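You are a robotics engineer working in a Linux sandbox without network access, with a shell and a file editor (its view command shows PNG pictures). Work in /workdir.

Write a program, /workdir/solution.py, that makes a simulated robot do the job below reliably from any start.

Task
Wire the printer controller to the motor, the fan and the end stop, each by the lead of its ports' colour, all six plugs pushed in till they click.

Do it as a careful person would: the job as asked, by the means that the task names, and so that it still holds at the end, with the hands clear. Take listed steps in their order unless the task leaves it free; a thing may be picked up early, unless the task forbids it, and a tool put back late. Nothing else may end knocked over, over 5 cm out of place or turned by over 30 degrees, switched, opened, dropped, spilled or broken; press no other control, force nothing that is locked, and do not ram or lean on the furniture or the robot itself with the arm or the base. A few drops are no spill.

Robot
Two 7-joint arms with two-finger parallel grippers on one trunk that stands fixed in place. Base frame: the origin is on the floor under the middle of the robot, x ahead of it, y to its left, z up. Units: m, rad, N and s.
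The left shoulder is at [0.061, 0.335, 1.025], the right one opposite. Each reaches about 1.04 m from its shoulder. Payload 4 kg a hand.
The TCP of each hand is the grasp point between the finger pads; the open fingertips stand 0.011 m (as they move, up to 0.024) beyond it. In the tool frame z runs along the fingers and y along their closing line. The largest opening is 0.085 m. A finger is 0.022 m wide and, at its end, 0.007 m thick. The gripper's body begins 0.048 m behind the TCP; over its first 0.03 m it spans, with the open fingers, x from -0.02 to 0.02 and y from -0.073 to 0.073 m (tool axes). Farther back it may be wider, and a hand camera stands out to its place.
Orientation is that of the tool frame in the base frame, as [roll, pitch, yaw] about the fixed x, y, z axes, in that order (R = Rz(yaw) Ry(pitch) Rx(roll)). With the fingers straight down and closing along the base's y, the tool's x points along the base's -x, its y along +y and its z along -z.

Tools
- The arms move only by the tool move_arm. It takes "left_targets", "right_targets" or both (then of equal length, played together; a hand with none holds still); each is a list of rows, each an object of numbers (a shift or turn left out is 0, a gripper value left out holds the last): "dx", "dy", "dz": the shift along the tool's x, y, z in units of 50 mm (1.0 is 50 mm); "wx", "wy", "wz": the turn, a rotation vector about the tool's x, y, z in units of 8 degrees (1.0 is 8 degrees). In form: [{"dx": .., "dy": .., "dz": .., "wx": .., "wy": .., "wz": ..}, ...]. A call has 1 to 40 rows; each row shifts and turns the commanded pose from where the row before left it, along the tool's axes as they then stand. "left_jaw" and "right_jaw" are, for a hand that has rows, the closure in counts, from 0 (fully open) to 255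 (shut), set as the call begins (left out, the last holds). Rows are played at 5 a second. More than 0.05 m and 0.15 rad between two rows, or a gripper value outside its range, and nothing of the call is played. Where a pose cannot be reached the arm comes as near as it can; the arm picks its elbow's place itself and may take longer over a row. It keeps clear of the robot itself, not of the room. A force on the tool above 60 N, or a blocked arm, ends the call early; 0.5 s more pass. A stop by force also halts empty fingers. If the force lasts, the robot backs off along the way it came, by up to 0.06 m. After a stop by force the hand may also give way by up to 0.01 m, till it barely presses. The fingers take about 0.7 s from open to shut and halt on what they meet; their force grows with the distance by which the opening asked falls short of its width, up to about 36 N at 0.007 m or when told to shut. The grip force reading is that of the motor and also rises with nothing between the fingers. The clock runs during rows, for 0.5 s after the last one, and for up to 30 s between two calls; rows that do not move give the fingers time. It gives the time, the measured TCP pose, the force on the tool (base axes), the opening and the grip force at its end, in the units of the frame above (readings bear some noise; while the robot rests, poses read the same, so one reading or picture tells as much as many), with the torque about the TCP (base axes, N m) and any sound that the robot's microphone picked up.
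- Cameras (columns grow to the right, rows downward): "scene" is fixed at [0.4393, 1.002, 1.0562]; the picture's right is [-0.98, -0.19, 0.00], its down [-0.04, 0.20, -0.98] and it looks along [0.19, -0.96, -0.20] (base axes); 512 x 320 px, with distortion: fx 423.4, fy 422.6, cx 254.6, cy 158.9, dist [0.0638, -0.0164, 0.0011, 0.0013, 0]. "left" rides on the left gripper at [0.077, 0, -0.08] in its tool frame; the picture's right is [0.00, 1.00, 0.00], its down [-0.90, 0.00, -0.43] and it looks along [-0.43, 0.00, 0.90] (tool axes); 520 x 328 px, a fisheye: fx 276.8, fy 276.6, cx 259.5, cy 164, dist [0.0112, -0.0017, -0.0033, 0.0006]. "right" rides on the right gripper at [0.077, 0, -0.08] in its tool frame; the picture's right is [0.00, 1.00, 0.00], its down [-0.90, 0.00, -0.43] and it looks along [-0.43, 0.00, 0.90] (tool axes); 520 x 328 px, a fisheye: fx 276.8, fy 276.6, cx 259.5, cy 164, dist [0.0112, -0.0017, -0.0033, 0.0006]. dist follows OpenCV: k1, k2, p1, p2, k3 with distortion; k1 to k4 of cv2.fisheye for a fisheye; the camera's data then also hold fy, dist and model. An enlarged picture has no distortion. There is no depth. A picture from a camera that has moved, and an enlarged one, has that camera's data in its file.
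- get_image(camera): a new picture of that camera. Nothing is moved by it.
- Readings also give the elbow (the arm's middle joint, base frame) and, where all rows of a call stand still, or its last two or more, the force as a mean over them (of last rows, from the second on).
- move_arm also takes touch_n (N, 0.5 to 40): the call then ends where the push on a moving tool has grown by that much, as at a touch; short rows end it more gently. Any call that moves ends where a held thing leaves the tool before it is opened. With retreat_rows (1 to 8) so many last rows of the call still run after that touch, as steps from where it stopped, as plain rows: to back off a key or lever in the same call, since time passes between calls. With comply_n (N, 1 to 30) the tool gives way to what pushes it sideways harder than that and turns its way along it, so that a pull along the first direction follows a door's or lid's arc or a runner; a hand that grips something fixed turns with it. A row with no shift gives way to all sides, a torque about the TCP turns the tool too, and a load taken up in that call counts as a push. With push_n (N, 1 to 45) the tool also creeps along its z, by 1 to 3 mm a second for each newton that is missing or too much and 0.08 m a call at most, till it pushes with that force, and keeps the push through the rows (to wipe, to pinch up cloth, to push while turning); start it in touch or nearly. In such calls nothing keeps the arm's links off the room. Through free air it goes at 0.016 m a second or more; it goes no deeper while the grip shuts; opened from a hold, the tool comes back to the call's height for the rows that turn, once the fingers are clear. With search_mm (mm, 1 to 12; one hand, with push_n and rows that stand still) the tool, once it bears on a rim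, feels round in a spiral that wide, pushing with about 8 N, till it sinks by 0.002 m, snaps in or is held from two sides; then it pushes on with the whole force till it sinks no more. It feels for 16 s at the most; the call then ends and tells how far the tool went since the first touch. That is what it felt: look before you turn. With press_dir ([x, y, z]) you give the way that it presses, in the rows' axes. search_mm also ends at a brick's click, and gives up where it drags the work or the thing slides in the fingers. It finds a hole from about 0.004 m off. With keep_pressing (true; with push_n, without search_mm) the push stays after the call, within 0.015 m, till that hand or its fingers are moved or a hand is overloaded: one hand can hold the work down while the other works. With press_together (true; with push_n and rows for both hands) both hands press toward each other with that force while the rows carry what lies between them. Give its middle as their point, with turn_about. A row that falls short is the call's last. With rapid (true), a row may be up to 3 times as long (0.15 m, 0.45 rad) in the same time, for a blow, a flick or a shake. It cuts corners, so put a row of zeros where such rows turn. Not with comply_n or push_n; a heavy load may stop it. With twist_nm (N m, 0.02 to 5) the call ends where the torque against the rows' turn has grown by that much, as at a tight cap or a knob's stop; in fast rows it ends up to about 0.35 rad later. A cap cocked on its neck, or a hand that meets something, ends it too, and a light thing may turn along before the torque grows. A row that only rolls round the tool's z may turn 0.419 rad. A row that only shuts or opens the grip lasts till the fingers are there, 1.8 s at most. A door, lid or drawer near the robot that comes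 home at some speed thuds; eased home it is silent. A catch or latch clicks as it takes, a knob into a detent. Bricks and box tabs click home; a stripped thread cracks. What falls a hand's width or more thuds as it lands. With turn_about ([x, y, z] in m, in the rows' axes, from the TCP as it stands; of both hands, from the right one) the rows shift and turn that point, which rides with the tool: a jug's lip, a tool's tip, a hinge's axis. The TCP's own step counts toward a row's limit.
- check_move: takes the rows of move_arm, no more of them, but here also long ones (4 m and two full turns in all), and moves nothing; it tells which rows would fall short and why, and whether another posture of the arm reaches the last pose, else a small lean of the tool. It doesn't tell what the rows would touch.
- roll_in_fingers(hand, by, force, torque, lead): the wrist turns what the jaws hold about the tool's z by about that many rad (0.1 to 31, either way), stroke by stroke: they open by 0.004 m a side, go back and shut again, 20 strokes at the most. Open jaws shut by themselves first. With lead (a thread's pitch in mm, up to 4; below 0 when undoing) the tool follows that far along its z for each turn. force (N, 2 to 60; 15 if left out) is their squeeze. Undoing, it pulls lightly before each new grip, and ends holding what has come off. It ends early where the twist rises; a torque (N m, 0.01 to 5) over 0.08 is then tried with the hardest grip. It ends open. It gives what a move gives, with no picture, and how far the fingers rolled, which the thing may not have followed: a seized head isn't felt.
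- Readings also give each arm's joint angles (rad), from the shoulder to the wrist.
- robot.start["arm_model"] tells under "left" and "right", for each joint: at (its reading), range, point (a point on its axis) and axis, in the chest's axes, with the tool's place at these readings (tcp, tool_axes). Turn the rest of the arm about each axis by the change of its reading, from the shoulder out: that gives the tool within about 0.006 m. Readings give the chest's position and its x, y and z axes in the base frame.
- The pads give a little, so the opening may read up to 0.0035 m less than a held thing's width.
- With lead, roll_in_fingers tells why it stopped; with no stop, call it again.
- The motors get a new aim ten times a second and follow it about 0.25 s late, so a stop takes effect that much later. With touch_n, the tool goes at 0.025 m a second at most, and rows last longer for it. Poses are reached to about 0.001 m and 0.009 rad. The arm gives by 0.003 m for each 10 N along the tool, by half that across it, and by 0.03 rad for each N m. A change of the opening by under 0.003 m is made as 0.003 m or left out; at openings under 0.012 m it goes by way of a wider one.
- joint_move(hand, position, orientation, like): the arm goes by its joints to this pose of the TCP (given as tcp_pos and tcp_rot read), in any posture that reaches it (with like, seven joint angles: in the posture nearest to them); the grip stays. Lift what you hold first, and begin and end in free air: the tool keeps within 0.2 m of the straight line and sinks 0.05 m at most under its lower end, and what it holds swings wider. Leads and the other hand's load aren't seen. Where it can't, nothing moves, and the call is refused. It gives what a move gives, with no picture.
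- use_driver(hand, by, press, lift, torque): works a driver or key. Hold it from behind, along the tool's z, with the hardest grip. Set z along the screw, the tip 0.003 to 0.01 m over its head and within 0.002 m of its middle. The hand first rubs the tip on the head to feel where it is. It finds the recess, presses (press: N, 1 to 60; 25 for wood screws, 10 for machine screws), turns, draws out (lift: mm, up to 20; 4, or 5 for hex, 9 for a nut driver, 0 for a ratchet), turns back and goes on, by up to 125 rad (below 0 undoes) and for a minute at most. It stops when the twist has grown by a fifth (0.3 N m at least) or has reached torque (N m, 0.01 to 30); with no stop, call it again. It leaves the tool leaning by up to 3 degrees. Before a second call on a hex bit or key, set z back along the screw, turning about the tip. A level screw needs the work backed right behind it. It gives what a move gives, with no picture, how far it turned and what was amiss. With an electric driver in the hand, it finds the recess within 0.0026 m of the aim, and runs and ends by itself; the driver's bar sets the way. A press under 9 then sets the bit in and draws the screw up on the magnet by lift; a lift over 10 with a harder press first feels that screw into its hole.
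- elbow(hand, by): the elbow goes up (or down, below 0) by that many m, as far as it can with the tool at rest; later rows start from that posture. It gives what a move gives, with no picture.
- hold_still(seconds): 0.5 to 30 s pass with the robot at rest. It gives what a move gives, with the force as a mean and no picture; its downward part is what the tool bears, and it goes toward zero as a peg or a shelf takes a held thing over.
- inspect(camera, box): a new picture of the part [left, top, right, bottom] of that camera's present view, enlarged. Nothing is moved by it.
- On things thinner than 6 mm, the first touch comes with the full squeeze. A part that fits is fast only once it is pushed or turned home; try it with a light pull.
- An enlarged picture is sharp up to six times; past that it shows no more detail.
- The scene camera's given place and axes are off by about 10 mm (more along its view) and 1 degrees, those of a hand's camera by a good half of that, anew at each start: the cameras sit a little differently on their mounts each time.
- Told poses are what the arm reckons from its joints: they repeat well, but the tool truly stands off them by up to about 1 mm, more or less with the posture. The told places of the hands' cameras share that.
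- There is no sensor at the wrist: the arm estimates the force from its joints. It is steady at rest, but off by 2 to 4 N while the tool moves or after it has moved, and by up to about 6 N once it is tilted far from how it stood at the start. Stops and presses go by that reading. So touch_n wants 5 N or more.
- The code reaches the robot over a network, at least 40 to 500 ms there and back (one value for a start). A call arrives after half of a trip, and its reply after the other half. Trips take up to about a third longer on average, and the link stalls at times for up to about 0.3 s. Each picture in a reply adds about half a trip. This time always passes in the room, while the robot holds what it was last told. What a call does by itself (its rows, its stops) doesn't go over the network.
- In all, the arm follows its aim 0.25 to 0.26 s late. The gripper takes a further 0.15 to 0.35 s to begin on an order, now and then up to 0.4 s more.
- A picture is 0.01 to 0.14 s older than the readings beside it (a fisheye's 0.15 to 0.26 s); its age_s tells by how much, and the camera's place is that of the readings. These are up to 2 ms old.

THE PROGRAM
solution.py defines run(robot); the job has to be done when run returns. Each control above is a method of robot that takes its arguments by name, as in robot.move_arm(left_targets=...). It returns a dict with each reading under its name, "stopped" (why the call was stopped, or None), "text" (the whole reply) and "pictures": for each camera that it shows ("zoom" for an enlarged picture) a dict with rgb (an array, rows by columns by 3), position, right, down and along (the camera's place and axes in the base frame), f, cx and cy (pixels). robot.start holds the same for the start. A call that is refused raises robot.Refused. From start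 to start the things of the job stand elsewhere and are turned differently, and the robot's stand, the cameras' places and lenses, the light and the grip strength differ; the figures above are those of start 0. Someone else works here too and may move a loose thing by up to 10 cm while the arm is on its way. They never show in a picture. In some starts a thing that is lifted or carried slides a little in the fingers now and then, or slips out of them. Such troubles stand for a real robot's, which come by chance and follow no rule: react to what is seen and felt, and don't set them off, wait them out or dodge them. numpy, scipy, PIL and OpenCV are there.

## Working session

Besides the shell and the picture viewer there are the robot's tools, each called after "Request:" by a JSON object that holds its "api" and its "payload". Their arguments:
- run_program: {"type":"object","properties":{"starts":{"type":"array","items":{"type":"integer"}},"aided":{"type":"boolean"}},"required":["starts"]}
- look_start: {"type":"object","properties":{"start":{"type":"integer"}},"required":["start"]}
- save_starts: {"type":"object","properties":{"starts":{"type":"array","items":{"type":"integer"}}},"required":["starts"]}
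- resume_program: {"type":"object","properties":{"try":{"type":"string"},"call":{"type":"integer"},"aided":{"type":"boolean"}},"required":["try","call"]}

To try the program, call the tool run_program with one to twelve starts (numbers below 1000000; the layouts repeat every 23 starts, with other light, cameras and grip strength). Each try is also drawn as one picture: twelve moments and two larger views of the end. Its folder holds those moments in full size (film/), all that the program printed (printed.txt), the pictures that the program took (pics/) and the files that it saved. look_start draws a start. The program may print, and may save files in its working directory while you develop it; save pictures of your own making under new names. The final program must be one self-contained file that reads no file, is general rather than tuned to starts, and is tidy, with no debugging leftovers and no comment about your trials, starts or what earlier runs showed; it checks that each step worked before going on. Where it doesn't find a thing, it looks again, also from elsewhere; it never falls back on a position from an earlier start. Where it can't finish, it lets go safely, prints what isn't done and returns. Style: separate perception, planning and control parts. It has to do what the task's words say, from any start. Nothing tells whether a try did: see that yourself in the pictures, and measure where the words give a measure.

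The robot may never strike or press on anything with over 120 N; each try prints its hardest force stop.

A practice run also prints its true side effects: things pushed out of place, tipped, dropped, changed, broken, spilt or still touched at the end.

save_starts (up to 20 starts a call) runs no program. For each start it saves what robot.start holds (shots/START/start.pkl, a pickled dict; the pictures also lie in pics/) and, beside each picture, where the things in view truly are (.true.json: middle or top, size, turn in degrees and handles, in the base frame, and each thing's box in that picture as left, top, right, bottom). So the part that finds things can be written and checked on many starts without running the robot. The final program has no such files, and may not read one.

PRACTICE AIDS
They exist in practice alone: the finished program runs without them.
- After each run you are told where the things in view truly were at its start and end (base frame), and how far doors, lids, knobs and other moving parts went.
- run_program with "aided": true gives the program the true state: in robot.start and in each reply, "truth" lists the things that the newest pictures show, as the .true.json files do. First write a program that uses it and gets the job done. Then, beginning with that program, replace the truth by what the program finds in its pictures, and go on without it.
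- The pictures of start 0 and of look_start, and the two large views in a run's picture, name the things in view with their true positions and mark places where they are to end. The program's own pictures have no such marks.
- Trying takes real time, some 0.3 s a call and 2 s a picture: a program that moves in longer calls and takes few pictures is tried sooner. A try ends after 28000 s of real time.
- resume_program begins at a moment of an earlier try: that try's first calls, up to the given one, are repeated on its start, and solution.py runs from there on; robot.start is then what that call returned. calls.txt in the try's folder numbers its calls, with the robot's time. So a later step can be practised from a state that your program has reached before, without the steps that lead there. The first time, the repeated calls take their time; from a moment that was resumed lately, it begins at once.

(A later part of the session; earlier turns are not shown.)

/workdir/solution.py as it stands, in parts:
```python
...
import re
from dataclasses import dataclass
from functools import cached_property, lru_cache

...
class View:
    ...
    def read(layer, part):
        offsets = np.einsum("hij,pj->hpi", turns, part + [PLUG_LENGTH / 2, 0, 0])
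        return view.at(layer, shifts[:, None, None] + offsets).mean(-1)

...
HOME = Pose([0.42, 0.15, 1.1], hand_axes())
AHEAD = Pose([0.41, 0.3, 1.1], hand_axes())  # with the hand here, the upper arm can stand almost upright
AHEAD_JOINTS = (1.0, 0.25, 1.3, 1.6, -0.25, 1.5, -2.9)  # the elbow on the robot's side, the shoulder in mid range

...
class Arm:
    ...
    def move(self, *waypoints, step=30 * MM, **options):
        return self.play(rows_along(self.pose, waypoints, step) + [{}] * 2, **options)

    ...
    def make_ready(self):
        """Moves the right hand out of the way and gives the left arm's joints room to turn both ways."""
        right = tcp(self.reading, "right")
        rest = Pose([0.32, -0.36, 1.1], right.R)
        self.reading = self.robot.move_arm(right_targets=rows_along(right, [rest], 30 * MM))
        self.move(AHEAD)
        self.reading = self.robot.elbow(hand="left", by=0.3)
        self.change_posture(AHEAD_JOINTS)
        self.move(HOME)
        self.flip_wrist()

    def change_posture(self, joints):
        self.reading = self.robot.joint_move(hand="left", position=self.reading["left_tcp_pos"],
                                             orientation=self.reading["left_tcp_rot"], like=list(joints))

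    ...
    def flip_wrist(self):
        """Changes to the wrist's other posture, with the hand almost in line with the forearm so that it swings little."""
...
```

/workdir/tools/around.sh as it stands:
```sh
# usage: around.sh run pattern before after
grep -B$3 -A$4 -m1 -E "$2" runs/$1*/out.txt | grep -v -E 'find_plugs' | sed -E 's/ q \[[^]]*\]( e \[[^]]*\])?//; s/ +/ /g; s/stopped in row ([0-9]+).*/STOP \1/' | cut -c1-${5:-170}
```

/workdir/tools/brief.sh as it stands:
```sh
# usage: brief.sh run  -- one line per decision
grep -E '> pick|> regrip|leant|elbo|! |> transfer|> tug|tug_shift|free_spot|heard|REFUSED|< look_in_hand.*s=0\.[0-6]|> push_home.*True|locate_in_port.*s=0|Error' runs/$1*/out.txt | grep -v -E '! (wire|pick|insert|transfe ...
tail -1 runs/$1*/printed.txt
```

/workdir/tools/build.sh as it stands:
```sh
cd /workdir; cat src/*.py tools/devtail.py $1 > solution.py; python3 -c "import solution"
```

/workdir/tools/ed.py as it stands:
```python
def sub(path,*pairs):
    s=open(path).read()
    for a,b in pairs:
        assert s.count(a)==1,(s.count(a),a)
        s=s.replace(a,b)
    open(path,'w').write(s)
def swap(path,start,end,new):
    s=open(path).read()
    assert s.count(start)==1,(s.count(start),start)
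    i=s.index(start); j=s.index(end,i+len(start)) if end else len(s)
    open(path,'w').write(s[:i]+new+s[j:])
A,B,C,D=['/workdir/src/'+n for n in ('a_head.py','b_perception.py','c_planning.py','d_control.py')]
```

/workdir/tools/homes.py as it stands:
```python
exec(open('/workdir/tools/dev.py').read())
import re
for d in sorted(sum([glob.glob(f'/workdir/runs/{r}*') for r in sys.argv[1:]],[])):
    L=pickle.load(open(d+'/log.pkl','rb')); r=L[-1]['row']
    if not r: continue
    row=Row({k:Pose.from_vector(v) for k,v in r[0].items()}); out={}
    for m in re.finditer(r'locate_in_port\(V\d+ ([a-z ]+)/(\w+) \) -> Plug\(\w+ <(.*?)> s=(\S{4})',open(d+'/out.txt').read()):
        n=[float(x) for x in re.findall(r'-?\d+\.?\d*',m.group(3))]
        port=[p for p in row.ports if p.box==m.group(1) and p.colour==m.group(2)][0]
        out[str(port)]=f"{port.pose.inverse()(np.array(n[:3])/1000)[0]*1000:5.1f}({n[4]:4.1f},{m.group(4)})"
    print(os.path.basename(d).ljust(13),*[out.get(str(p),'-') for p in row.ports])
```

```bash
cd /workdir && for d in runs/027*; do echo $d; sed -E 's/ F \[[^]]*\] o [0-9.]+//; s/ +/ /g; s/\{[^}]*\}//' $d/out.txt | sed -n '2,4p;8p' | cut -c1-230; done
```

```text
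runs/027_start16
 #2 t5 move 4 <[ 409.9 299.9 1099.9] [180. 0. 180.]> q [-0.2, 0.1, -0.4, 1.6, 0.0, 1.5, 3.0] e [0.1, 0.35, 1.44]
 #3 t6 elbo 0  <[ 410.1 299.9 1099.7] [180. 0. 180.]> q [-0.2, 0.1, -0.4, 1.6, 0.0, 1.5, 3.0] e [0.1, 0.35, 1.44] left hand out of reach, approached as far as the arm can: row 1
 #4 t24 join 0  <[ 409.9 299.7 1099.6] [-179.9 0.2 -180. ]> q [1.3, 0.3, 1.6, 1.6, -0.3, 1.5, -2.8] e [0.11, 0.22, 1.43]
 #8 t44 move 16 <[ 420.1 149.7 1099.1] [ 179.9 -0.2 -179.9]> q [1.4, 0.6, 1.7, 1.5, 2.5, -1.7, 0.2] e [0.12, 0.08, 1.36]
runs/027_start401
 #2 t5 move 5 <[ 410. 299.7 1099.8] [-180. 0.1 180. ]> q [2.1, -0.5, 1.5, 1.6, 0.5, 1.6, 2.5] e [0.15, 0.48, 1.41]
 #3 t7 elbo 0  <[ 410.1 299.7 1099.9] [-180. 0.1 180. ]> q [2.2, -0.1, 2.0, 1.6, 0.1, 1.5, 3.0] e [0.1, 0.36, 1.44] left hand out of reach, approached as far as the arm can: row 1
 #4 t24 join 0  <[ 409.8 299.7 1099.3] [179.9 0.2 179.8]> q [1.3, 0.3, 1.6, 1.6, -0.3, 1.5, -2.8] e [0.11, 0.22, 1.43]
 #8 t44 move 16 <[ 420.1 148.5 1101.4] [-179.7 -0.2 -179.8]> q [1.4, 0.6, 1.7, 1.5, 2.5, -1.7, 0.2] e [0.12, 0.09, 1.36]
runs/027_start503
 #2 t6 move 9 <[ 409.4 300.5 1100.4] [ 179.9 0. -180. ]> q [1.1, 0.1, 1.1, 1.6, -0.1, 1.5, -3.1] e [0.1, 0.28, 1.44]
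 #3 t7 elbo 0  <[ 409.4 300.6 1100.4] [ 179.9 0. -180. ]> q [1.1, 0.1, 1.1, 1.6, -0.1, 1.5, -3.1] e [0.1, 0.28, 1.44] left hand out of reach, approached as far as the arm can: row 1
 #4 t9 join 0  <[ 409.4 300.8 1100. ] [179.9 -0.2 179.9]> q [1.3, 0.3, 1.5, 1.6, -0.3, 1.5, -2.8] e [0.11, 0.22, 1.43]
 #8 t30 move 16 <[ 420.1 149.8 1099.9] [ 179.9 0. -180. ]> q [1.4, 0.6, 1.7, 1.5, 2.5, -1.7, 0.2] e [0.12, 0.08, 1.36]
runs/027_start504
 #2 t5 move 4 <[ 409.8 299.9 1100.2] [ 180. 0. -180.]> q [-2.1, -0.7, -1.2, 1.6, -0.7, 1.8, -2.3] e [0.19, 0.08, 1.34]
 #3 t7 elbo 0  <[ 409.8 300. 1099.9] [ 180. 0. -180.]> q [-2.2, -0.2, -2.0, 1.6, -0.2, 1.5, -2.9] e [0.1, 0.25, 1.44] left hand out of reach, approached as far as the arm can: row 1
 #4 t17 join 0  <[ 409.8 299.9 1099.7] [-179.8 -0.2 180. ]> q [1.3, 0.3, 1.5, 1.6, -0.3, 1.5, -2.9] e [0.11, 0.22, 1.43]
 #8 t37 move 16 <[ 419.9 148.5 1099.6] [ 179.9 0.4 -179.9]> q [1.4, 0.6, 1.7, 1.5, 2.5, -1.7, 0.2] e [0.11, 0.08, 1.36]
runs/027_start522
 #2 t5 move 5 <[ 409.5 300.2 1099.8] [-180. 0.1 179.8]> q [-2.1, -0.7, -1.2, 1.6, -0.7, 1.8, -2.3] e [0.2, 0.08, 1.33]
 #3 t8 elbo 0  <[ 409.6 300.3 1100.3] [-180. 0. 179.8]> q [-2.3, -0.2, -2.2, 1.6, -0.1, 1.5, -3.0] e [0.1, 0.26, 1.44] left hand out of reach, approached as far as the arm can: row 1
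 #4 t18 join 0  <[ 409.7 300. 1100.1] [-179.9 -0.2 179.6]> q [1.3, 0.3, 1.5, 1.6, -0.3, 1.5, -2.8] e [0.11, 0.22, 1.43]
 #8 t38 move 16 <[ 419.6 150.9 1100.8] [179.6 -0.1 179.9]> q [1.4, 0.6, 1.7, 1.5, 2.5, -1.7, 0.2] e [0.12, 0.09, 1.36]
runs/027_start524
 #2 t5 move 4 <[ 410.4 299.8 1099.7] [179.9 0. 180. ]> q [-0.6, 0.2, -0.8, 1.6, 0.1, 1.5, 2.9] e [0.1, 0.37, 1.44]
 #3 t6 elbo 0  <[ 410.5 299.9 1099.7] [179.9 0. 180. ]> q [-0.6, 0.2, -0.8, 1.6, 0.1, 1.5, 2.9] e [0.11, 0.37, 1.44] left hand out of reach, approached as far as the arm can: row 1
 #4 t23 join 0  <[ 410.6 300.2 1099.3] [-180. -0.1 179.7]> q [1.3, 0.3, 1.5, 1.6, -0.3, 1.5, -2.8] e [0.11, 0.21, 1.43]
 #8 t42 move 16 <[ 420.2 149.3 1100.5] [ 179.5 0.1 -179.9]> q [1.4, 0.6, 1.7, 1.5, 2.5, -1.7, 0.2] e [0.12, 0.08, 1.36]
runs/027_start526
 #2 t7 move 13 <[ 410. 300.2 1099.7] [-180. 0. -180.]> q [1.1, 0.1, 1.1, 1.6, -0.1, 1.5, -3.1] e [0.1, 0.28, 1.44]
 #3 t8 elbo 0  <[ 410. 300.2 1099.7] [-180. 0. -180.]> q [1.1, 0.1, 1.1, 1.6, -0.1, 1.5, -3.1] e [0.1, 0.28, 1.44] left hand out of reach, approached as far as the arm can: row 1
 #4 t10 join 0  <[ 409.9 300. 1099. ] [-180. 0.1 -180. ]> q [1.3, 0.3, 1.6, 1.6, -0.3, 1.5, -2.9] e [0.11, 0.22, 1.43]
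 #8 t30 move 16 <[ 419.3 149.5 1100.5] [-179.8 -0.1 179.9]> q [1.4, 0.6, 1.7, 1.5, 2.5, -1.7, 0.2] e [0.12, 0.08, 1.36]
runs/027_start536
 #2 t5 move 4 <[ 409.8 299.4 1100.3] [179.9 0. 180. ]> q [-0.9, 0.5, -1.6, 1.6, 0.5, 1.6, 2.5] e [0.17, 0.5, 1.39]
 #3 t8 elbo 0  <[ 409.8 299.3 1100. ] [179.9 0. 180. ]> q [-0.7, 0.2, -1.0, 1.6, 0.2, 1.5, 2.9] e [0.11, 0.39, 1.44] left hand out of reach, approached as far as the arm can: row 1
 #4 t25 join 0  <[ 409.6 299.5 1100. ] [-180. 0. 179.7]> q [1.3, 0.3, 1.6, 1.6, -0.3, 1.5, -2.8] e [0.11, 0.21, 1.43]
 #8 t45 move 16 <[ 420.6 148.8 1099.7] [-179.6 0.1 -179.8]> q [1.4, 0.6, 1.7, 1.5, 2.5, -1.7, 0.2] e [0.11, 0.09, 1.36]
```

```bash
cd /workdir && cat > /tmp/e1.py <<'E'
exec(open('/workdir/tools/ed.py').read())
sub(D,('AHEAD_JOINTS = (1.0, 0.25, 1.3, 1.6, -0.25, 1.5, -2.9)','AHEAD_JOINTS = (1.3, 0.3, 1.5, 1.6, -0.3, 1.5, -2.8)'),
('''        self.change_posture(AHEAD_JOINTS)
        self.move(HOME)
        self.flip_wrist()
''','''        with suppress(self.robot.Refused):
            self.change_posture(AHEAD_JOINTS)
        self.move(HOME)
        if abs(self.twist) > np.pi / 2:
            self.flip_wrist()
'''))
sub(A,('from dataclasses import dataclass\n','from contextlib import suppress\nfrom dataclasses import dataclass\n'))
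E
python3 /tmp/e1.py && sh tools/build.sh && python3 -c "import ast;ast.parse(open('solution.py').read())"
```

```text
(no output)
```

Request:
{"api": "run_program", "payload": {"starts": [401,522,536,316,506,508,510,512,517,518,520,503]}}

```text
start 401: the program ran to its end; ended at 516 s after 231 calls; force stops 0; side effects: none; picture: runs/028_start401/film.png
truly, at the start (base frame, m): blue lead middle [0.525, 0.166, 0.743]; blue plug middle [0.448, 0.24, 0.745], turned 18.0 degrees; blue plug middle [0.543, 0.271, 0.745], turned 18.0 degrees; red lead middle [0.605, 0.162, 0.745]; red plug middle [0.595, 0.261, 0.746], turned -27.0 degrees; red plug middle [0.693, 0.235, 0.745], turned -28.0 degrees; yellow lead middle [0.862, 0.149, 0.743]; yellow plug middle [0.765, 0.202, 0.745], turned 31.0 degrees; yellow plug middle [0.859, 0.259, 0.745], turned 31.0 degrees
truly, at the end (base frame, m): blue lead middle [0.515, 0.244, 0.758]; blue plug middle [0.46, 0.336, 0.774], turned 0.0 degrees; blue plug middle [0.57, 0.336, 0.774], turned 0.0 degrees; red lead middle [0.69, 0.246, 0.758]; red plug middle [0.62, 0.336, 0.774], turned 0.0 degrees; red plug middle [0.76, 0.336, 0.774], turned 0.0 degrees; yellow lead middle [0.752, 0.247, 0.757]; yellow plug middle [0.67, 0.336, 0.774], turned 0.0 degrees; yellow plug middle [0.835, 0.336, 0.774], turned -1.0 degrees; red stepper driver middle [0.95, 0.238, 0.751], turned -4.0 degrees; purple stepper driver middle [0.95, 0.298, 0.751], turned -9.0 degrees
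Done: all six plugs clicked and are seen to be home.

start 522: the program ran to its end; ended at 610 s after 276 calls; force stops 0; side effects: none; picture: runs/028_start522/film.png
truly, at the start (base frame, m): blue lead middle [0.42, 0.075, 0.743]; blue plug middle [0.435, 0.181, 0.745], turned -36.0 degrees; blue plug middle [0.516, 0.122, 0.745], turned -36.0 degrees; red lead middle [0.671, 0.053, 0.743]; red plug middle [0.611, 0.136, 0.745], turned 12.0 degrees; red plug middle [0.709, 0.158, 0.745], turned 12.0 degrees; yellow lead middle [0.832, 0.027, 0.743]; yellow plug middle [0.732, 0.073, 0.745], turned 35.0 degrees; yellow plug middle [0.822, 0.137, 0.745], turned 35.0 degrees
truly, at the end (base frame, m): blue lead middle [0.514, 0.144, 0.757]; blue plug middle [0.46, 0.236, 0.774], turned 0.0 degrees; blue plug middle [0.57, 0.236, 0.774], turned 0.0 degrees; red lead middle [0.683, 0.146, 0.757]; red plug middle [0.62, 0.236, 0.774], turned 0.0 degrees; red plug middle [0.76, 0.236, 0.774], turned 0.0 degrees; yellow lead middle [0.755, 0.147, 0.758]; yellow plug middle [0.67, 0.236, 0.774], turned 0.0 degrees; yellow plug middle [0.835, 0.236, 0.774], turned 0.0 degrees; red stepper driver middle [0.95, 0.138, 0.751], turned -4.0 degrees; purple stepper driver middle [0.95, 0.198, 0.751], turned -9.0 degrees
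Setback: the yellow plug did not stay between the fingers.
Done: all six plugs clicked and are seen to be home.

start 536: the program ran to its end; ended at 551 s after 231 calls; force stops 0; side effects: none; picture: runs/028_start536/film.png
truly, at the start (base frame, m): blue lead middle [0.6, 0.399, 0.743]; blue plug middle [0.664, 0.468, 0.745], turned -60.0 degrees; blue plug middle [0.715, 0.381, 0.745], turned -60.0 degrees; red lead middle [0.55, 0.304, 0.743]; red plug middle [0.646, 0.353, 0.745], turned -91.0 degrees; red plug middle [0.644, 0.253, 0.745], turned -91.0 degrees; yellow lead middle [0.57, 0.007, 0.743]; yellow plug middle [0.619, 0.105, 0.745], turned -57.0 degrees; yellow plug middle [0.68, 0.013, 0.745], turned -57.0 degrees; two way terminal block middle [0.558, -0.2, 0.75], turned -82.0 degrees; red stepper driver middle [0.638, -0.05, 0.751], turned -94.0 degrees; purple stepper driver middle [0.638, -0.105, 0.751], turned -78.0 degrees; four way terminal block middle [0.558, -0.26, 0.75], turned -96.0 degrees; purple stepper driver middle [0.698, -0.05, 0.751], turned -99.0 degrees; purple stepper driver middle [0.698, -0.105, 0.751], turned -84.0 degrees; finned heat sink middle [0.558, -0.335, 0.748], turned -85.0 degrees
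truly, at the end (base frame, m): blue lead middle [0.647, 0.405, 0.758]; blue plug middle [0.736, 0.44, 0.775], turned -89.0 degrees; blue plug middle [0.736, 0.33, 0.774], turned -90.0 degrees; red lead middle [0.646, 0.21, 0.757]; red plug middle [0.736, 0.28, 0.774], turned -90.0 degrees; red plug middle [0.736, 0.14, 0.774], turned -90.0 degrees; yellow lead middle [0.647, 0.148, 0.758]; yellow plug middle [0.736, 0.23, 0.774], turned -90.0 degrees; yellow plug middle [0.736, 0.065, 0.774], turned -90.0 degrees; red stepper driver middle [0.638, -0.05, 0.751], turned -94.0 degrees; finned heat sink middle [0.558, -0.335, 0.748], turned -85.0 degrees; four way terminal block middle [0.558, -0.26, 0.75], turned -96.0 degrees; purple stepper driver middle [0.698, -0.05, 0.751], turned -99.0 degrees
Setback: the yellow plug was not found on a close look.
Done: all six plugs clicked and are seen to be home.

start 316: the program ran to its end; ended at 585 s after 264 calls; force stops 0; side effects: none; picture: runs/028_start316/film.png
truly, at the start (base frame, m): blue lead middle [0.476, 0.15, 0.744]; blue plug middle [0.443, 0.252, 0.745], turned -11.0 degrees; blue plug middle [0.542, 0.234, 0.746], turned -10.0 degrees; red lead middle [0.553, 0.197, 0.743]; red plug middle [0.551, 0.304, 0.745], turned -27.0 degrees; red plug middle [0.641, 0.258, 0.745], turned -27.0 degrees; yellow lead middle [0.866, 0.253, 0.743]; yellow plug middle [0.781, 0.323, 0.745], turned 20.0 degrees; yellow plug middle [0.884, 0.361, 0.745], turned 21.0 degrees
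truly, at the end (base frame, m): blue lead middle [0.536, 0.248, 0.767]; blue plug middle [0.46, 0.336, 0.774], turned 0.0 degrees; blue plug middle [0.57, 0.336, 0.774], turned 0.0 degrees; red lead middle [0.668, 0.251, 0.761]; red plug middle [0.62, 0.336, 0.774], turned -1.0 degrees; red plug middle [0.76, 0.336, 0.774], turned -1.0 degrees; yellow lead middle [0.752, 0.247, 0.756]; yellow plug middle [0.67, 0.336, 0.774], turned 0.0 degrees; yellow plug middle [0.835, 0.336, 0.774], turned -1.0 degrees; red stepper driver middle [0.95, 0.238, 0.751], turned -4.0 degrees; purple stepper driver middle [0.95, 0.298, 0.751], turned -9.0 degrees
Setback: the yellow lead did not come up freely.
Done: all six plugs clicked and are seen to be home.

start 506: the program ran to its end; ended at 671 s after 269 calls; force stops 0; side effects: none; picture: runs/028_start506/film.png
truly, at the start (base frame, m): blue lead middle [0.67, 0.384, 0.743]; blue plug middle [0.731, 0.471, 0.745], turned -63.0 degrees; blue plug middle [0.776, 0.382, 0.745], turned -63.0 degrees; red lead middle [0.615, 0.228, 0.743]; red plug middle [0.708, 0.28, 0.745], turned -89.0 degrees; red plug middle [0.71, 0.18, 0.745], turned -89.0 degrees; yellow lead middle [0.475, 0.201, 0.74]; yellow plug middle [0.578, 0.237, 0.746], turned -101.0 degrees; yellow plug middle [0.558, 0.129, 0.745], turned -101.0 degrees; red stepper driver middle [0.638, -0.05, 0.751], turned -94.0 degrees; two way terminal block middle [0.558, -0.2, 0.75], turned -82.0 degrees; purple stepper driver middle [0.638, -0.105, 0.751], turned -78.0 degrees
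truly, at the end (base frame, m): blue lead middle [0.645, 0.385, 0.757]; blue plug middle [0.737, 0.44, 0.774], turned -90.0 degrees; blue plug middle [0.737, 0.33, 0.774], turned -90.0 degrees; red lead middle [0.647, 0.209, 0.757]; red plug middle [0.736, 0.28, 0.774], turned -90.0 degrees; red plug middle [0.736, 0.14, 0.774], turned -90.0 degrees; yellow lead middle [0.647, 0.147, 0.759]; yellow plug middle [0.737, 0.23, 0.774], turned -90.0 degrees; yellow plug middle [0.736, 0.065, 0.774], turned -90.0 degrees; finned heat sink middle [0.558, -0.335, 0.748], turned -85.0 degrees; red stepper driver middle [0.638, -0.05, 0.751], turned -94.0 degrees; four way terminal block middle [0.558, -0.26, 0.75], turned -96.0 degrees; purple stepper driver middle [0.698, -0.05, 0.751], turned -99.0 degrees
Setback: the yellow plug slid too far in the fingers.
Done: all six plugs clicked and are seen to be home.

start 508: the program ran to its end; ended at 530 s after 246 calls; force stops 0; side effects: none; picture: runs/028_start508/film.png
truly, at the start (base frame, m): blue lead middle [0.622, 0.479, 0.743]; blue plug middle [0.722, 0.517, 0.745], turned -98.0 degrees; blue plug middle [0.709, 0.417, 0.745], turned -98.0 degrees; red lead middle [0.602, 0.312, 0.743]; red plug middle [0.702, 0.35, 0.745], turned -97.0 degrees; red plug middle [0.69, 0.251, 0.745], turned -97.0 degrees; yellow lead middle [0.566, 0.082, 0.743]; yellow plug middle [0.673, 0.107, 0.745], turned -107.0 degrees; yellow plug middle [0.641, 0.002, 0.745], turned -107.0 degrees; finned heat sink middle [0.558, -0.335, 0.748], turned -85.0 degrees; four way terminal block middle [0.558, -0.26, 0.75], turned -96.0 degrees; two way terminal block middle [0.558, -0.2, 0.75], turned -82.0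 degrees
truly, at the end (base frame, m): blue lead middle [0.645, 0.385, 0.757]; blue plug middle [0.737, 0.44, 0.774], turned -90.0 degrees; blue plug middle [0.737, 0.33, 0.774], turned -90.0 degrees; red lead middle [0.646, 0.209, 0.757]; red plug middle [0.736, 0.28, 0.773], turned -90.0 degrees; red plug middle [0.737, 0.14, 0.774], turned -90.0 degrees; yellow lead middle [0.647, 0.147, 0.759]; yellow plug middle [0.737, 0.229, 0.774], turned -90.0 degrees; yellow plug middle [0.736, 0.065, 0.774], turned -90.0 degrees; red stepper driver middle [0.638, -0.05, 0.751], turned -94.0 degrees; finned heat sink middle [0.558, -0.335, 0.748], turned -85.0 degrees; four way terminal block middle [0.558, -0.26, 0.75], turned -96.0 degrees; purple stepper driver middle [0.698, -0.05, 0.751], turned -99.0 degrees
Done: all six plugs clicked and are seen to be home.

start 510: the program ran to its end; ended at 547 s after 234 calls; force stops 0; side effects: none; picture: runs/028_start510/film.png
truly, at the start (base frame, m): blue lead middle [0.567, 0.452, 0.743]; blue plug middle [0.673, 0.446, 0.745], turned -121.0 degrees; blue plug middle [0.622, 0.361, 0.745], turned -121.0 degrees; red lead middle [0.586, 0.278, 0.744]; red plug middle [0.683, 0.323, 0.745], turned -93.0 degrees; red plug middle [0.677, 0.223, 0.746], turned -93.0 degrees; yellow lead middle [0.638, 0.172, 0.743]; yellow plug middle [0.682, 0.273, 0.745], turned -54.0 degrees; yellow plug middle [0.747, 0.184, 0.745], turned -54.0 degrees; red stepper driver middle [0.638, -0.05, 0.751], turned -94.0 degrees; two way terminal block middle [0.558, -0.2, 0.75], turned -82.0 degrees; purple stepper driver middle [0.638, -0.105, 0.751], turned -78.0 degrees; four way terminal block middle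 [0.558, -0.26, 0.75], turned -96.0 degrees; purple stepper driver middle [0.698, -0.05, 0.751], turned -99.0 degrees
truly, at the end (base frame, m): blue lead middle [0.645, 0.386, 0.756]; blue plug middle [0.737, 0.44, 0.774], turned -90.0 degrees; blue plug middle [0.737, 0.33, 0.774], turned -90.0 degrees; red lead middle [0.646, 0.209, 0.757]; red plug middle [0.736, 0.28, 0.774], turned -90.0 degrees; red plug middle [0.736, 0.14, 0.774], turned -90.0 degrees; yellow lead middle [0.647, 0.151, 0.757]; yellow plug middle [0.736, 0.229, 0.774], turned -90.0 degrees; yellow plug middle [0.737, 0.065, 0.774], turned -90.0 degrees; red stepper driver middle [0.638, -0.05, 0.751], turned -94.0 degrees; finned heat sink middle [0.558, -0.335, 0.748], turned -85.0 degrees; four way terminal block middle [0.558, -0.26, 0.75], turned -96.0 degrees; purple stepper driver middle [0.698, -0.05, 0.751], turned -99.0 degrees
Done: all six plugs clicked and are seen to be home.

start 512: the program ran to its end; ended at 470 s after 221 calls; force stops 0; side effects: none; picture: runs/028_start512/film.png
truly, at the start (base frame, m): blue lead middle [0.491, 0.263, 0.742]; blue plug middle [0.561, 0.344, 0.745], turned -69.0 degrees; blue plug middle [0.597, 0.25, 0.746], turned -69.0 degrees; red lead middle [0.622, 0.231, 0.743]; red plug middle [0.702, 0.263, 0.745], turned -78.0 degrees; red plug middle [0.722, 0.165, 0.745], turned -79.0 degrees; yellow lead middle [0.62, 0.076, 0.743]; yellow plug middle [0.716, 0.13, 0.745], turned -91.0 degrees; yellow plug middle [0.714, 0.02, 0.745], turned -91.0 degrees; red stepper driver middle [0.638, -0.05, 0.751], turned -94.0 degrees; two way terminal block middle [0.558, -0.2, 0.75], turned -82.0 degrees;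 purple stepper driver middle [0.638, -0.105, 0.751], turned -78.0 degrees; four way terminal block middle [0.558, -0.26, 0.75], turned -96.0 degrees; purple stepper driver middle [0.698, -0.05, 0.751], turned -99.0 degrees; purple stepper driver middle [0.698, -0.105, 0.751], turned -84.0 degrees; finned heat sink middle [0.558, -0.335, 0.748], turned -85.0 degrees
truly, at the end (base frame, m): blue lead middle [0.644, 0.385, 0.758]; blue plug middle [0.737, 0.44, 0.774], turned -90.0 degrees; blue plug middle [0.736, 0.33, 0.774], turned -90.0 degrees; red lead middle [0.653, 0.236, 0.758]; red plug middle [0.737, 0.28, 0.774], turned -90.0 degrees; red plug middle [0.736, 0.14, 0.774], turned -90.0 degrees; yellow lead middle [0.646, 0.147, 0.761]; yellow plug middle [0.736, 0.229, 0.774], turned -90.0 degrees; yellow plug middle [0.735, 0.065, 0.776], turned -90.0 degrees; finned heat sink middle [0.558, -0.335, 0.748], turned -85.0 degrees; red stepper driver middle [0.638, -0.05, 0.751], turned -94.0 degrees; four way terminal block middle [0.558, -0.26, 0.75], turned -96.0 degrees; purple stepper driver middle [0.698, -0.05, 0.751], turned -99.0 degrees
Done: all six plugs clicked and are seen to be home.

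start 517: the program ran to its end; ended at 442 s after 205 calls; force stops 0; side effects: none; picture: runs/028_start517/film.png
truly, at the start (base frame, m): blue lead middle [0.589, 0.507, 0.743]; blue plug middle [0.694, 0.489, 0.745], turned -128.0 degrees; blue plug middle [0.633, 0.409, 0.745], turned -128.0 degrees; red lead middle [0.624, 0.187, 0.743]; red plug middle [0.683, 0.276, 0.745], turned -62.0 degrees; red plug middle [0.73, 0.187, 0.745], turned -62.0 degrees; yellow lead middle [0.605, 0.055, 0.743]; yellow plug middle [0.702, 0.107, 0.745], turned -92.0 degrees; yellow plug middle [0.699, -0.003, 0.745], turned -92.0 degrees; finned heat sink middle [0.558, -0.335, 0.748], turned -85.0 degrees; four way terminal block middle [0.558, -0.26, 0.75], turned -96.0 degrees
truly, at the end (base frame, m): blue lead middle [0.644, 0.385, 0.757]; blue plug middle [0.737, 0.44, 0.774], turned -90.0 degrees; blue plug middle [0.737, 0.33, 0.774], turned -90.0 degrees; red lead middle [0.646, 0.21, 0.757]; red plug middle [0.737, 0.28, 0.774], turned -90.0 degrees; red plug middle [0.736, 0.14, 0.774], turned -90.0 degrees; yellow lead middle [0.647, 0.147, 0.759]; yellow plug middle [0.736, 0.23, 0.774], turned -90.0 degrees; yellow plug middle [0.736, 0.065, 0.774], turned -90.0 degrees; red stepper driver middle [0.638, -0.05, 0.751], turned -94.0 degrees; finned heat sink middle [0.558, -0.335, 0.748], turned -85.0 degrees; four way terminal block middle [0.558, -0.26, 0.75], turned -96.0 degrees; purple stepper driver middle [0.698, -0.05, 0.751], turned -99.0 degrees
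Done: all six plugs clicked and are seen to be home.

start 518: the program ran to its end; ended at 776 s after 365 calls; force stops 0; side effects: none; picture: runs/028_start518/film.png
truly, at the start (base frame, m): blue lead middle [0.603, 0.35, 0.744]; blue plug middle [0.644, 0.448, 0.746], turned -54.0 degrees; blue plug middle [0.717, 0.358, 0.745], turned -60.0 degrees; red lead middle [0.594, 0.344, 0.743]; red plug middle [0.686, 0.397, 0.745], turned -87.0 degrees; red plug middle [0.691, 0.298, 0.745], turned -86.0 degrees; yellow lead middle [0.624, 0.066, 0.743]; yellow plug middle [0.703, 0.142, 0.745], turned -76.0 degrees; yellow plug middle [0.73, 0.036, 0.745], turned -76.0 degrees; two way terminal block middle [0.558, -0.2, 0.75], turned -82.0 degrees; red stepper driver middle [0.638, -0.05, 0.751], turned -94.0 degrees
truly, at the end (base frame, m): blue lead middle [0.65, 0.365, 0.756]; blue plug middle [0.736, 0.44, 0.774], turned -89.0 degrees; blue plug middle [0.736, 0.33, 0.774], turned -91.0 degrees; red lead middle [0.65, 0.218, 0.756]; red plug middle [0.737, 0.28, 0.774], turned -90.0 degrees; red plug middle [0.736, 0.14, 0.774], turned -90.0 degrees; yellow lead middle [0.647, 0.147, 0.756]; yellow plug middle [0.736, 0.229, 0.774], turned -90.0 degrees; yellow plug middle [0.736, 0.065, 0.774], turned -90.0 degrees; finned heat sink middle [0.558, -0.335, 0.748], turned -85.0 degrees; red stepper driver middle [0.638, -0.05, 0.751], turned -94.0 degrees; four way terminal block middle [0.558, -0.26, 0.75], turned -96.0 degrees; purple stepper driver middle [0.698, -0.05, 0.751], turned -99.0 degrees
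Setback: the red plug did not stay between the fingers.
Setback: the hand was stopped on its way.
Setback: the fingers came down on something.
Setback: the red lead did not come up freely.
Setback: the red plug did not stay between the fingers.
Done: all six plugs clicked and are seen to be home.

start 520: the program ran to its end; ended at 533 s after 221 calls; force stops 0; side effects: none; picture: runs/028_start520/film.png
truly, at the start (base frame, m): blue lead middle [0.604, 0.504, 0.743]; blue plug middle [0.706, 0.535, 0.745], turned -101.0 degrees; blue plug middle [0.687, 0.437, 0.745], turned -101.0 degrees; red lead middle [0.585, 0.247, 0.743]; red plug middle [0.66, 0.322, 0.745], turned -73.0 degrees; red plug middle [0.689, 0.226, 0.745], turned -73.0 degrees; yellow lead middle [0.618, 0.093, 0.743]; yellow plug middle [0.727, 0.111, 0.745], turned -111.0 degrees; yellow plug middle [0.688, 0.008, 0.745], turned -111.0 degrees; two way terminal block middle [0.558, -0.2, 0.75], turned -82.0 degrees; red stepper driver middle [0.638, -0.05, 0.751], turned -94.0 degrees; purple stepper driver middle [0.638, -0.105, 0.751], turned -78.0 degrees; four way terminal block middle [0.558, -0.26, 0.75], turned -96.0 degrees; purple stepper driver middle [0.698, -0.05, 0.751], turned -99.0 degrees; purple stepper driver middle [0.698, -0.105, 0.751], turned -84.0 degrees
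truly, at the end (base frame, m): blue lead middle [0.645, 0.385, 0.758]; blue plug middle [0.737, 0.44, 0.774], turned -90.0 degrees; blue plug middle [0.737, 0.33, 0.774], turned -90.0 degrees; red lead middle [0.646, 0.21, 0.757]; red plug middle [0.737, 0.28, 0.774], turned -90.0 degrees; red plug middle [0.736, 0.14, 0.774], turned -91.0 degrees; yellow lead middle [0.647, 0.147, 0.758]; yellow plug middle [0.737, 0.23, 0.774], turned -90.0 degrees; yellow plug middle [0.736, 0.065, 0.773], turned -90.0 degrees; red stepper driver middle [0.638, -0.05, 0.751], turned -94.0 degrees; finned heat sink middle [0.558, -0.335, 0.748], turned -85.0 degrees; four way terminal block middle [0.558, -0.26, 0.75], turned -96.0 degrees; purple stepper driver middle [0.698, -0.05, 0.751], turned -99.0 degrees
Done: all six plugs clicked and are seen to be home.

start 503: the program ran to its end; ended at 496 s after 207 calls; force stops 0; side effects: none; picture: runs/028_start503/film.png
truly, at the start (base frame, m): blue lead middle [0.615, 0.424, 0.743]; blue plug middle [0.71, 0.474, 0.745], turned -90.0 degrees; blue plug middle [0.709, 0.374, 0.745], turned -90.0 degrees; red lead middle [0.563, 0.364, 0.744]; red plug middle [0.66, 0.409, 0.745], turned -93.0 degrees; red plug middle [0.654, 0.309, 0.745], turned -93.0 degrees; yellow lead middle [0.578, 0.0, 0.743]; yellow plug middle [0.626, 0.099, 0.745], turned -56.0 degrees; yellow plug middle [0.687, 0.007, 0.745], turned -56.0 degrees; finned heat sink middle [0.558, -0.335, 0.748], turned -85.0 degrees; four way terminal block middle [0.558, -0.26, 0.75], turned -96.0 degrees
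truly, at the end (base frame, m): blue lead middle [0.644, 0.384, 0.757]; blue plug middle [0.736, 0.44, 0.774], turned -90.0 degrees; blue plug middle [0.737, 0.33, 0.774], turned -90.0 degrees; red lead middle [0.646, 0.209, 0.757]; red plug middle [0.737, 0.28, 0.774], turned -90.0 degrees; red plug middle [0.736, 0.14, 0.774], turned -90.0 degrees; yellow lead middle [0.647, 0.147, 0.759]; yellow plug middle [0.736, 0.229, 0.774], turned -89.0 degrees; yellow plug middle [0.736, 0.064, 0.774], turned -90.0 degrees; red stepper driver middle [0.638, -0.05, 0.751], turned -94.0 degrees; finned heat sink middle [0.558, -0.335, 0.748], turned -85.0 degrees; four way terminal block middle [0.558, -0.26, 0.75], turned -96.0 degrees; purple stepper driver middle [0.698, -0.05, 0.751], turned -99.0 degrees
Done: all six plugs clicked and are seen to be home.
```

```bash
cd /workdir; python3 tools/homes.py 028 | cut -c1-200; python3 - <<'E'
import re,glob
for d in sorted(glob.glob('runs/028*')):
    L=[l.strip() for l in open(d+'/out.txt') if re.search(r'#\d+ t|> press_on',l)]
    for i,l in enumerate(L):
        if l.startswith('> press_on'):
            def g(l):
                m=re.search(r'<\[([^\]]*)\] \[([^\]]*)\]> F \[([^\]]*)\]',l); return list(map(float,m[1].split())),list(map(float,m[2].split())),list(map(float,m[3].split(',')))
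            j=i+1
            while 'push_n' in L[j]: j+=1
            seq=L[i-1:j+1]; ea=g(seq[0])[1]; ax=1 if abs(abs(ea[2])-90)<30 else 0
            if abs(abs(ea[0])-180)>10 or len(seq)>4 or abs(g(seq[-1])[2][ax])>6 or ('512' in d and 'end stop' in l):
                print(d[9:],seq[1].split()[0],l[12:-2][:16].ljust(16),' | '.join(f"{g(x)[0][ax]:.1f} {g(x)[2][ax]:5.1f}"+(' snap' if 'snap' in x else '')+(' pop' if 'pop' in x else '')+(' blk' if 'blocked' in x else '') for x in seq))
E
```

```text
028_start316    0.1( 0.2,0.81)   0.1( 0.4,0.97)   0.3(-0.4,1.00)   0.5(-0.1,1.00)  -0.2( 0.9,0.91)  -0.8( 0.3,1.00)
028_start401    0.2( 0.2,0.86)   0.0( 0.2,0.97)   0.1(-0.4,1.00)   0.1( 0.3,1.00)  -0.2( 1.2,0.91)  -0.3( 0.7,1.00)
028_start503    0.4(-0.3,1.00)   0.2( 0.3,0.97)   0.1(-0.7,1.00)  -0.0(-0.5,1.00)  -0.1( 0.9,0.94)  -0.2( 0.5,0.98)
028_start506    0.0(-0.4,1.00)  -0.1( 0.4,0.97)   0.1(-0.4,1.00)   0.1(-0.2,1.00)   0.1( 0.9,0.94)  -0.7( 0.7,0.96)
028_start508   -0.4( 0.1,0.85)  -0.8( 0.1,0.97)  -0.5(-0.4,1.00)  -0.1(-0.3,1.00)  -0.3( 0.9,0.86)  -0.4( 0.6,0.96)
028_start510   -0.4(-0.8,0.98)  -0.6( 0.3,0.97)  -0.5(-0.8,1.00)  -0.5(-0.3,1.00)  -0.6( 0.9,0.94)  -0.1( 0.5,1.00)
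028_start512   -0.6( 1.0,1.00)  -0.5( 0.5,0.95)  -0.2(-0.5,1.00)   0.4(-0.1,1.00)  -0.6( 1.1,0.95)  -0.7( 1.5,0.89)
028_start517    0.5(-0.6,0.90)   0.4( 0.4,0.97)   0.3(-0.8,1.00)   0.1(-0.1,1.00)  -0.1( 0.8,0.95)  -0.0( 0.5,0.98)
028_start518   -0.3(-0.5,1.00)   0.1( 0.4,0.97)   0.1(-1.1,1.00)   0.2(-0.2,1.00)  -0.3( 0.8,0.94)  -0.6( 1.0,0.94)
028_start520    0.1(-0.3,1.00)  -0.1( 0.3,0.95)   0.2(-0.5,1.00)   0.0(-0.1,1.00)  -0.4( 0.9,0.82)  -0.3( 0.4,0.98)
028_start522   -0.5(-0.6,1.00)  -0.5( 0.6,0.97)  -0.4( 0.0,1.00)  -0.4(-0.0,1.00)  -0.6( 0.9,1.00)  -0.3( 0.6,1.00)
028_start536   -0.4(-0.8,0.85)  -0.4( 0.2,0.97)  -0.2( 0.1,1.00)  -0.4(-0.4,1.00)  -0.3( 0.8,0.97)  -0.2( 0.4,0.98)Traceback (most recent call last):
  File "<stdin>", line 12, in <module>
  File "<stdin>", line 12, in <genexpr>
  File "<stdin>", line 7, in g
TypeError: 'NoneType' object is not subscriptable
```

```bash
cd /workdir && sh tools/brief.sh 028_start518 170 | grep -v -E 'elbo|locate_in' | head -70
```

```text
> pick( (blue <[727.36 364.43  30.]> s=0.81) (back 16.5 lean 12 roll 0 gap 5.0 h 1) cost 0.00 stretch 0.595
#57 t117 T21 <[725.3 329.4 796.1] [179.8 12.2 179.8]> F [0.8, -0.6, 1.5] o 18.0 heard: snap STOP
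> pick( (blue <[655.54 456.86  28.4]> s=0.88) (back 16.5 lean 12 roll 0 gap 5.0 h 1) cost 0.00 stretch 0.529
#85 t179 T21 <[727.4 439.8 795.9] [-179.8 10.5 -180. ]> F [-1.1, -1.2, -0.3] o 18.0 heard: snap STOP
> pick( (yellow <[740.43 39.18  13.4]> s=1.00) (back 16.5 lean 12 roll 0 gap 5.0 h 1) cost 0.00 stretch 0.675
#114 t236 move 8 {'push_n': 29, 'press_dir': [-0.99, 0.01, 0.11]} <[729.3 64.2 797.7] [179.3 5.4 179.7]> F [-27.6, 3.8, 6.9] o 15.6 heard: snap
> pick( (red <[698.13 299.14  5.5]> s=0.98) (back 16.5 lean 12 roll 0 gap 5.0 h 1) cost 0.00 stretch 0.556
#142 t298 T21 <[726.9 139.5 796.2] [179.9 11.2 179.9]> F [-3.9, -1.0, 0.7] o 12.7 heard: snap STOP
> pick( (red <[679.97 353.75  48.]> s=0.92) (back 10.0 lean -20 roll 0 gap 5.0 h 1) cost 2.29 stretch 0.698
< look_in_hand (red <[-9.3 0.54 19.82] [180. 20.3 180. ]> s=0.63)
> regrip( )
= free_spot() -> <[678.2 302.76  19.9]> 0.4s
= free_spot() -> <[708.16 272.72  -0.1]> 0.8s
> regrip( )
= free_spot() -> <[678.2 302.76  -0.1]> 0.4s
= free_spot() -> <[678.14 252.76  -0.1]> 0.9s
! regrip Setback('the red plug did not stay between the fingers')
> pick( (red <[682.06 297.89 745.91] [-4.8 10.6 14.2]> s=0.91) (back 4.0 lean 0 roll 0 gap 2.5 h 1) cost 3.30 stretch 0.672
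> regrip( )
= free_spot() -> <[678.16 272.76  19.9]> 0.4s
! bring_down Setback('the hand was stopped on its way')
! regrip Setback('the hand was stopped on its way')
> pick( (red <[695.01 307.55 746.53] [-8.2 12.6 23.4]> s=0.92) (back 14.0 lean 0 roll 0 gap 2.5 h 1) cost 1.85 stretch 0.672
! lower_onto Setback('the fingers came down on something')
> tug( (red <[696.26 313.75 745.77] [-0.5 9.8 29.9]> s=0.85) )
= free_spot() -> <[678.16 272.76  19.9]> 0.4s
= tug_shift() -> [-20. -40. 0.] 0.0s
> pick( (red <[651.28 312.9 745.64] [ 0. 7.3 59.3]> s=0.77) (back 16.5 lean 25 roll 0 gap 2.5 h 4) cost 2.07 stretch 0.546
! lift Setback('the red lead did not come up freely')
! pick Setback('the red lead did not come up freely')
> pick( (red <[648.61 304.36 745.9 ] [-0.3 7.8 51. ]> s=0.67) (back 22.0 lean 35 roll 8 gap 2.5 h 0) cost 4.56 stretch 0.540
> regrip( )
= free_spot() -> <[658.16 272.78  -0.1]> 0.3s
= free_spot() -> <[658.14 252.78  -0.1]> 1.2s
! regrip Setback('the red plug did not stay between the fingers')
> pick( (red <[660.49 262.64 746.01] [-0.1 7.9 28.7]> s=0.96) (back 16.5 lean 12 roll 0 gap 5.0 h 1) cost 0.00 stretch 0.574
#308 t662 T21 <[729.8 279.5 793.1] [-179.6 8.3 -179.9]> F [4.0, -1.4, -0.7] o 12.7 heard: snap STOP
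> tug( (yellow <[711.43 142.21  -10.6]> s=0.86) )
= free_spot() -> <[708.04 172.72  -0.1]> 0.2s
= tug_shift() -> [ 0. 40. 0.] 0.0s
> pick( (yellow <[709.47 197.61  9.8]> s=1.00) (back 16.5 lean 12 roll 0 gap 5.0 h 1) cost 0.00 stretch 0.586
#352 t752 T21 <[727.2 229.2 796.4] [-179.9 11.3 180. ]> F [-5.2, -0.6, 0.4] o 15.6 heard: snap STOP
Done: all six plugs clicked and are seen to be home.
```

View /workdir/runs/028_start512/film.png

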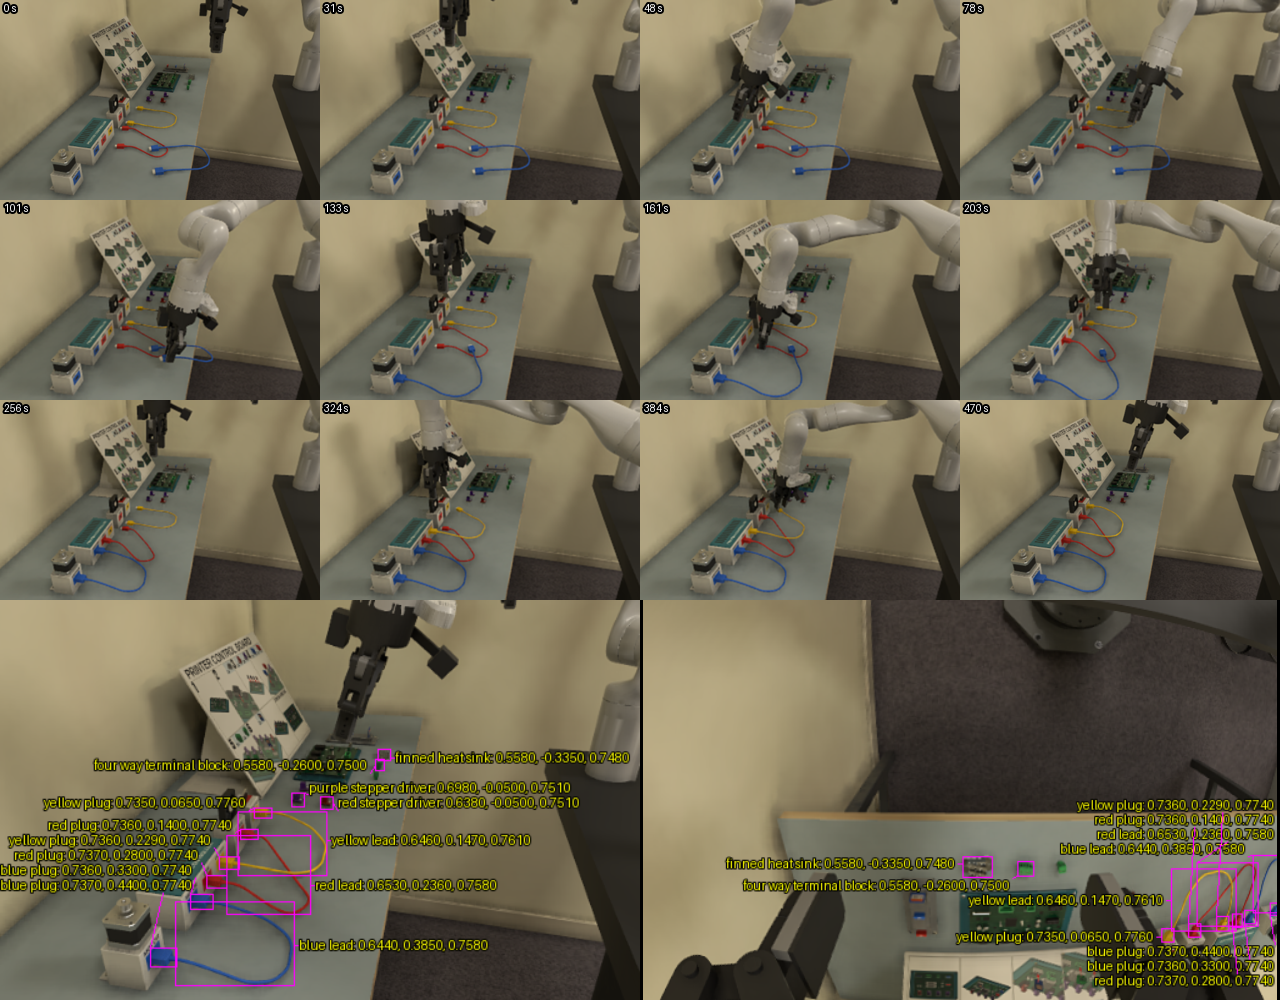

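```bash
cd /workdir && grep -n -A22 "> insert( end stop" runs/028_start512/out.txt | sed -E 's/ q \[[^]]*\]( e \[[^]]*\])?//; s/ +/ /g; s/stopped in row ([0-9]+).*/STOP \1/' | cut -c1-190; grep -B14 "> insert( end stop" runs/028_start512/out.txt | grep -E 'pick|look_in_hand P' | cut -c1-220; grep -E -B1 "locate_in_port.*end stop" runs/028_start512/out.txt | cut -c1-200
```

```text
395: > insert( end stop/yellow )
396- #187 t398 move 12 {'touch_n': 10} <[669.9 68.8 795. ] [180. 18.2 179.7]> F [0.5, -0.4, -1.0] o 15.6
397- > check_hold( end stop/yellow )
398- > look_in_hand( [3, 1, 3, 0.3000, 8, 0.3000] )
399- #188 inspect [215, 181, 303, 269]
400- < look_in_hand Plug(yellow <[-14.23 -0.98 27.85] [179.9 -18.9 180. ]> s=0.72)
401- > push_home( end stop/yellow feel=False)
402- #189 t400 move 5 {'touch_n': 12} <[699.5 67. 795.3] [179.8 18.5 179.2]> F [0.5, -0.4, 0.2] o 15.6
403- #190 t402 move 4 {'touch_n': 8} <[704.9 68. 794.5] [-179.8 18.3 179.6]> F [-0.2, -1.2, -0.2] o 15.6
404- #191 t403 move 4 {'touch_n': 8} <[710.7 67.5 794.8] [-179.8 18.3 179.6]> F [-1.1, -0.9, -0.5] o 15.6
405- #192 t405 move 4 {'touch_n': 8} <[714.7 68.2 795.2] [179.7 18.2 179.5]> F [-1.0, -0.7, -0.4] o 15.6
406- #193 t408 move 20 {'touch_n': 21} <[719.2 68.4 794.8] [179.7 17.6 179.6]> F [-3.6, 0.6, 1.8] o 15.6 STOP 13
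407- > press_on( end stop/yellow )
408- #194 t410 move 8 {'push_n': 29, 'press_dir': [-0.95, -0.0, 0.3]} <[719.6 68. 794.9] [179.8 16.7 179.8]> F [-29.1, 4.4, 6.3] o 15.6
409- #195 t412 move 8 {'push_n': 36, 'press_dir': [-0.96, -0.01, 0.29]} <[720.8 66.4 793.7] [-179.8 14.6 179.8]> F [-28.3, 3.3, 8.4] o 15.6
410- #196 t415 move 8 {'push_n': 44, 'press_dir': [-0.97, -0.0, 0.25]} <[722.6 65.4 792.7] [-179.7 9.6 179.8]> F [-2.7, -0.4, 1.6] o 15.6 stops so far: 1 STOP 8
411- #197 t417 move 8 {'push_n': 4, 'press_dir': [-0.99, -0.0, 0.17]} <[722.7 65. 792.5] [-179.9 9.6 179.8]> F [-4.3, 0.0, 2.0] o 15.6 stops so far: 1
412- < press_on False
413- < push_home False
414- > draw_out( end stop/yellow )
415- #198 t422 move 20 {'touch_n': 40} <[697.8 64.7 792.6] [-179.9 9.6 179.8]> F [0.0, 0.1, 0.2] o 15.6 stops so far: 1
416- #199 t423 move 3 {'touch_n': 40} <[696.2 65.4 792.4] [-179.9 9.6 179.8]> F [-0.8, 0.4, 0.4] o 15.6 stops so far: 1
417- #200 t425 move 8 {'touch_n': 12} <[671.3 68.3 794.8] [-179.9 18.4 179.7]> F [0.0, -0.5, -1.3] o 15.6 stops so far: 1
     < look_in_hand Plug(yellow <[-13.33  -0.87  27.68] [180.  -18.3 180. ]> s=0.67)
     #220 inspect [219, 69, 307, 157]
     = locate_in_port(V220 end stop/yellow ) -> Plug(yellow <[746.15  66.94 773.34] [ 0.7  1.5 -0.2]> s=0.89) 0.1s
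```

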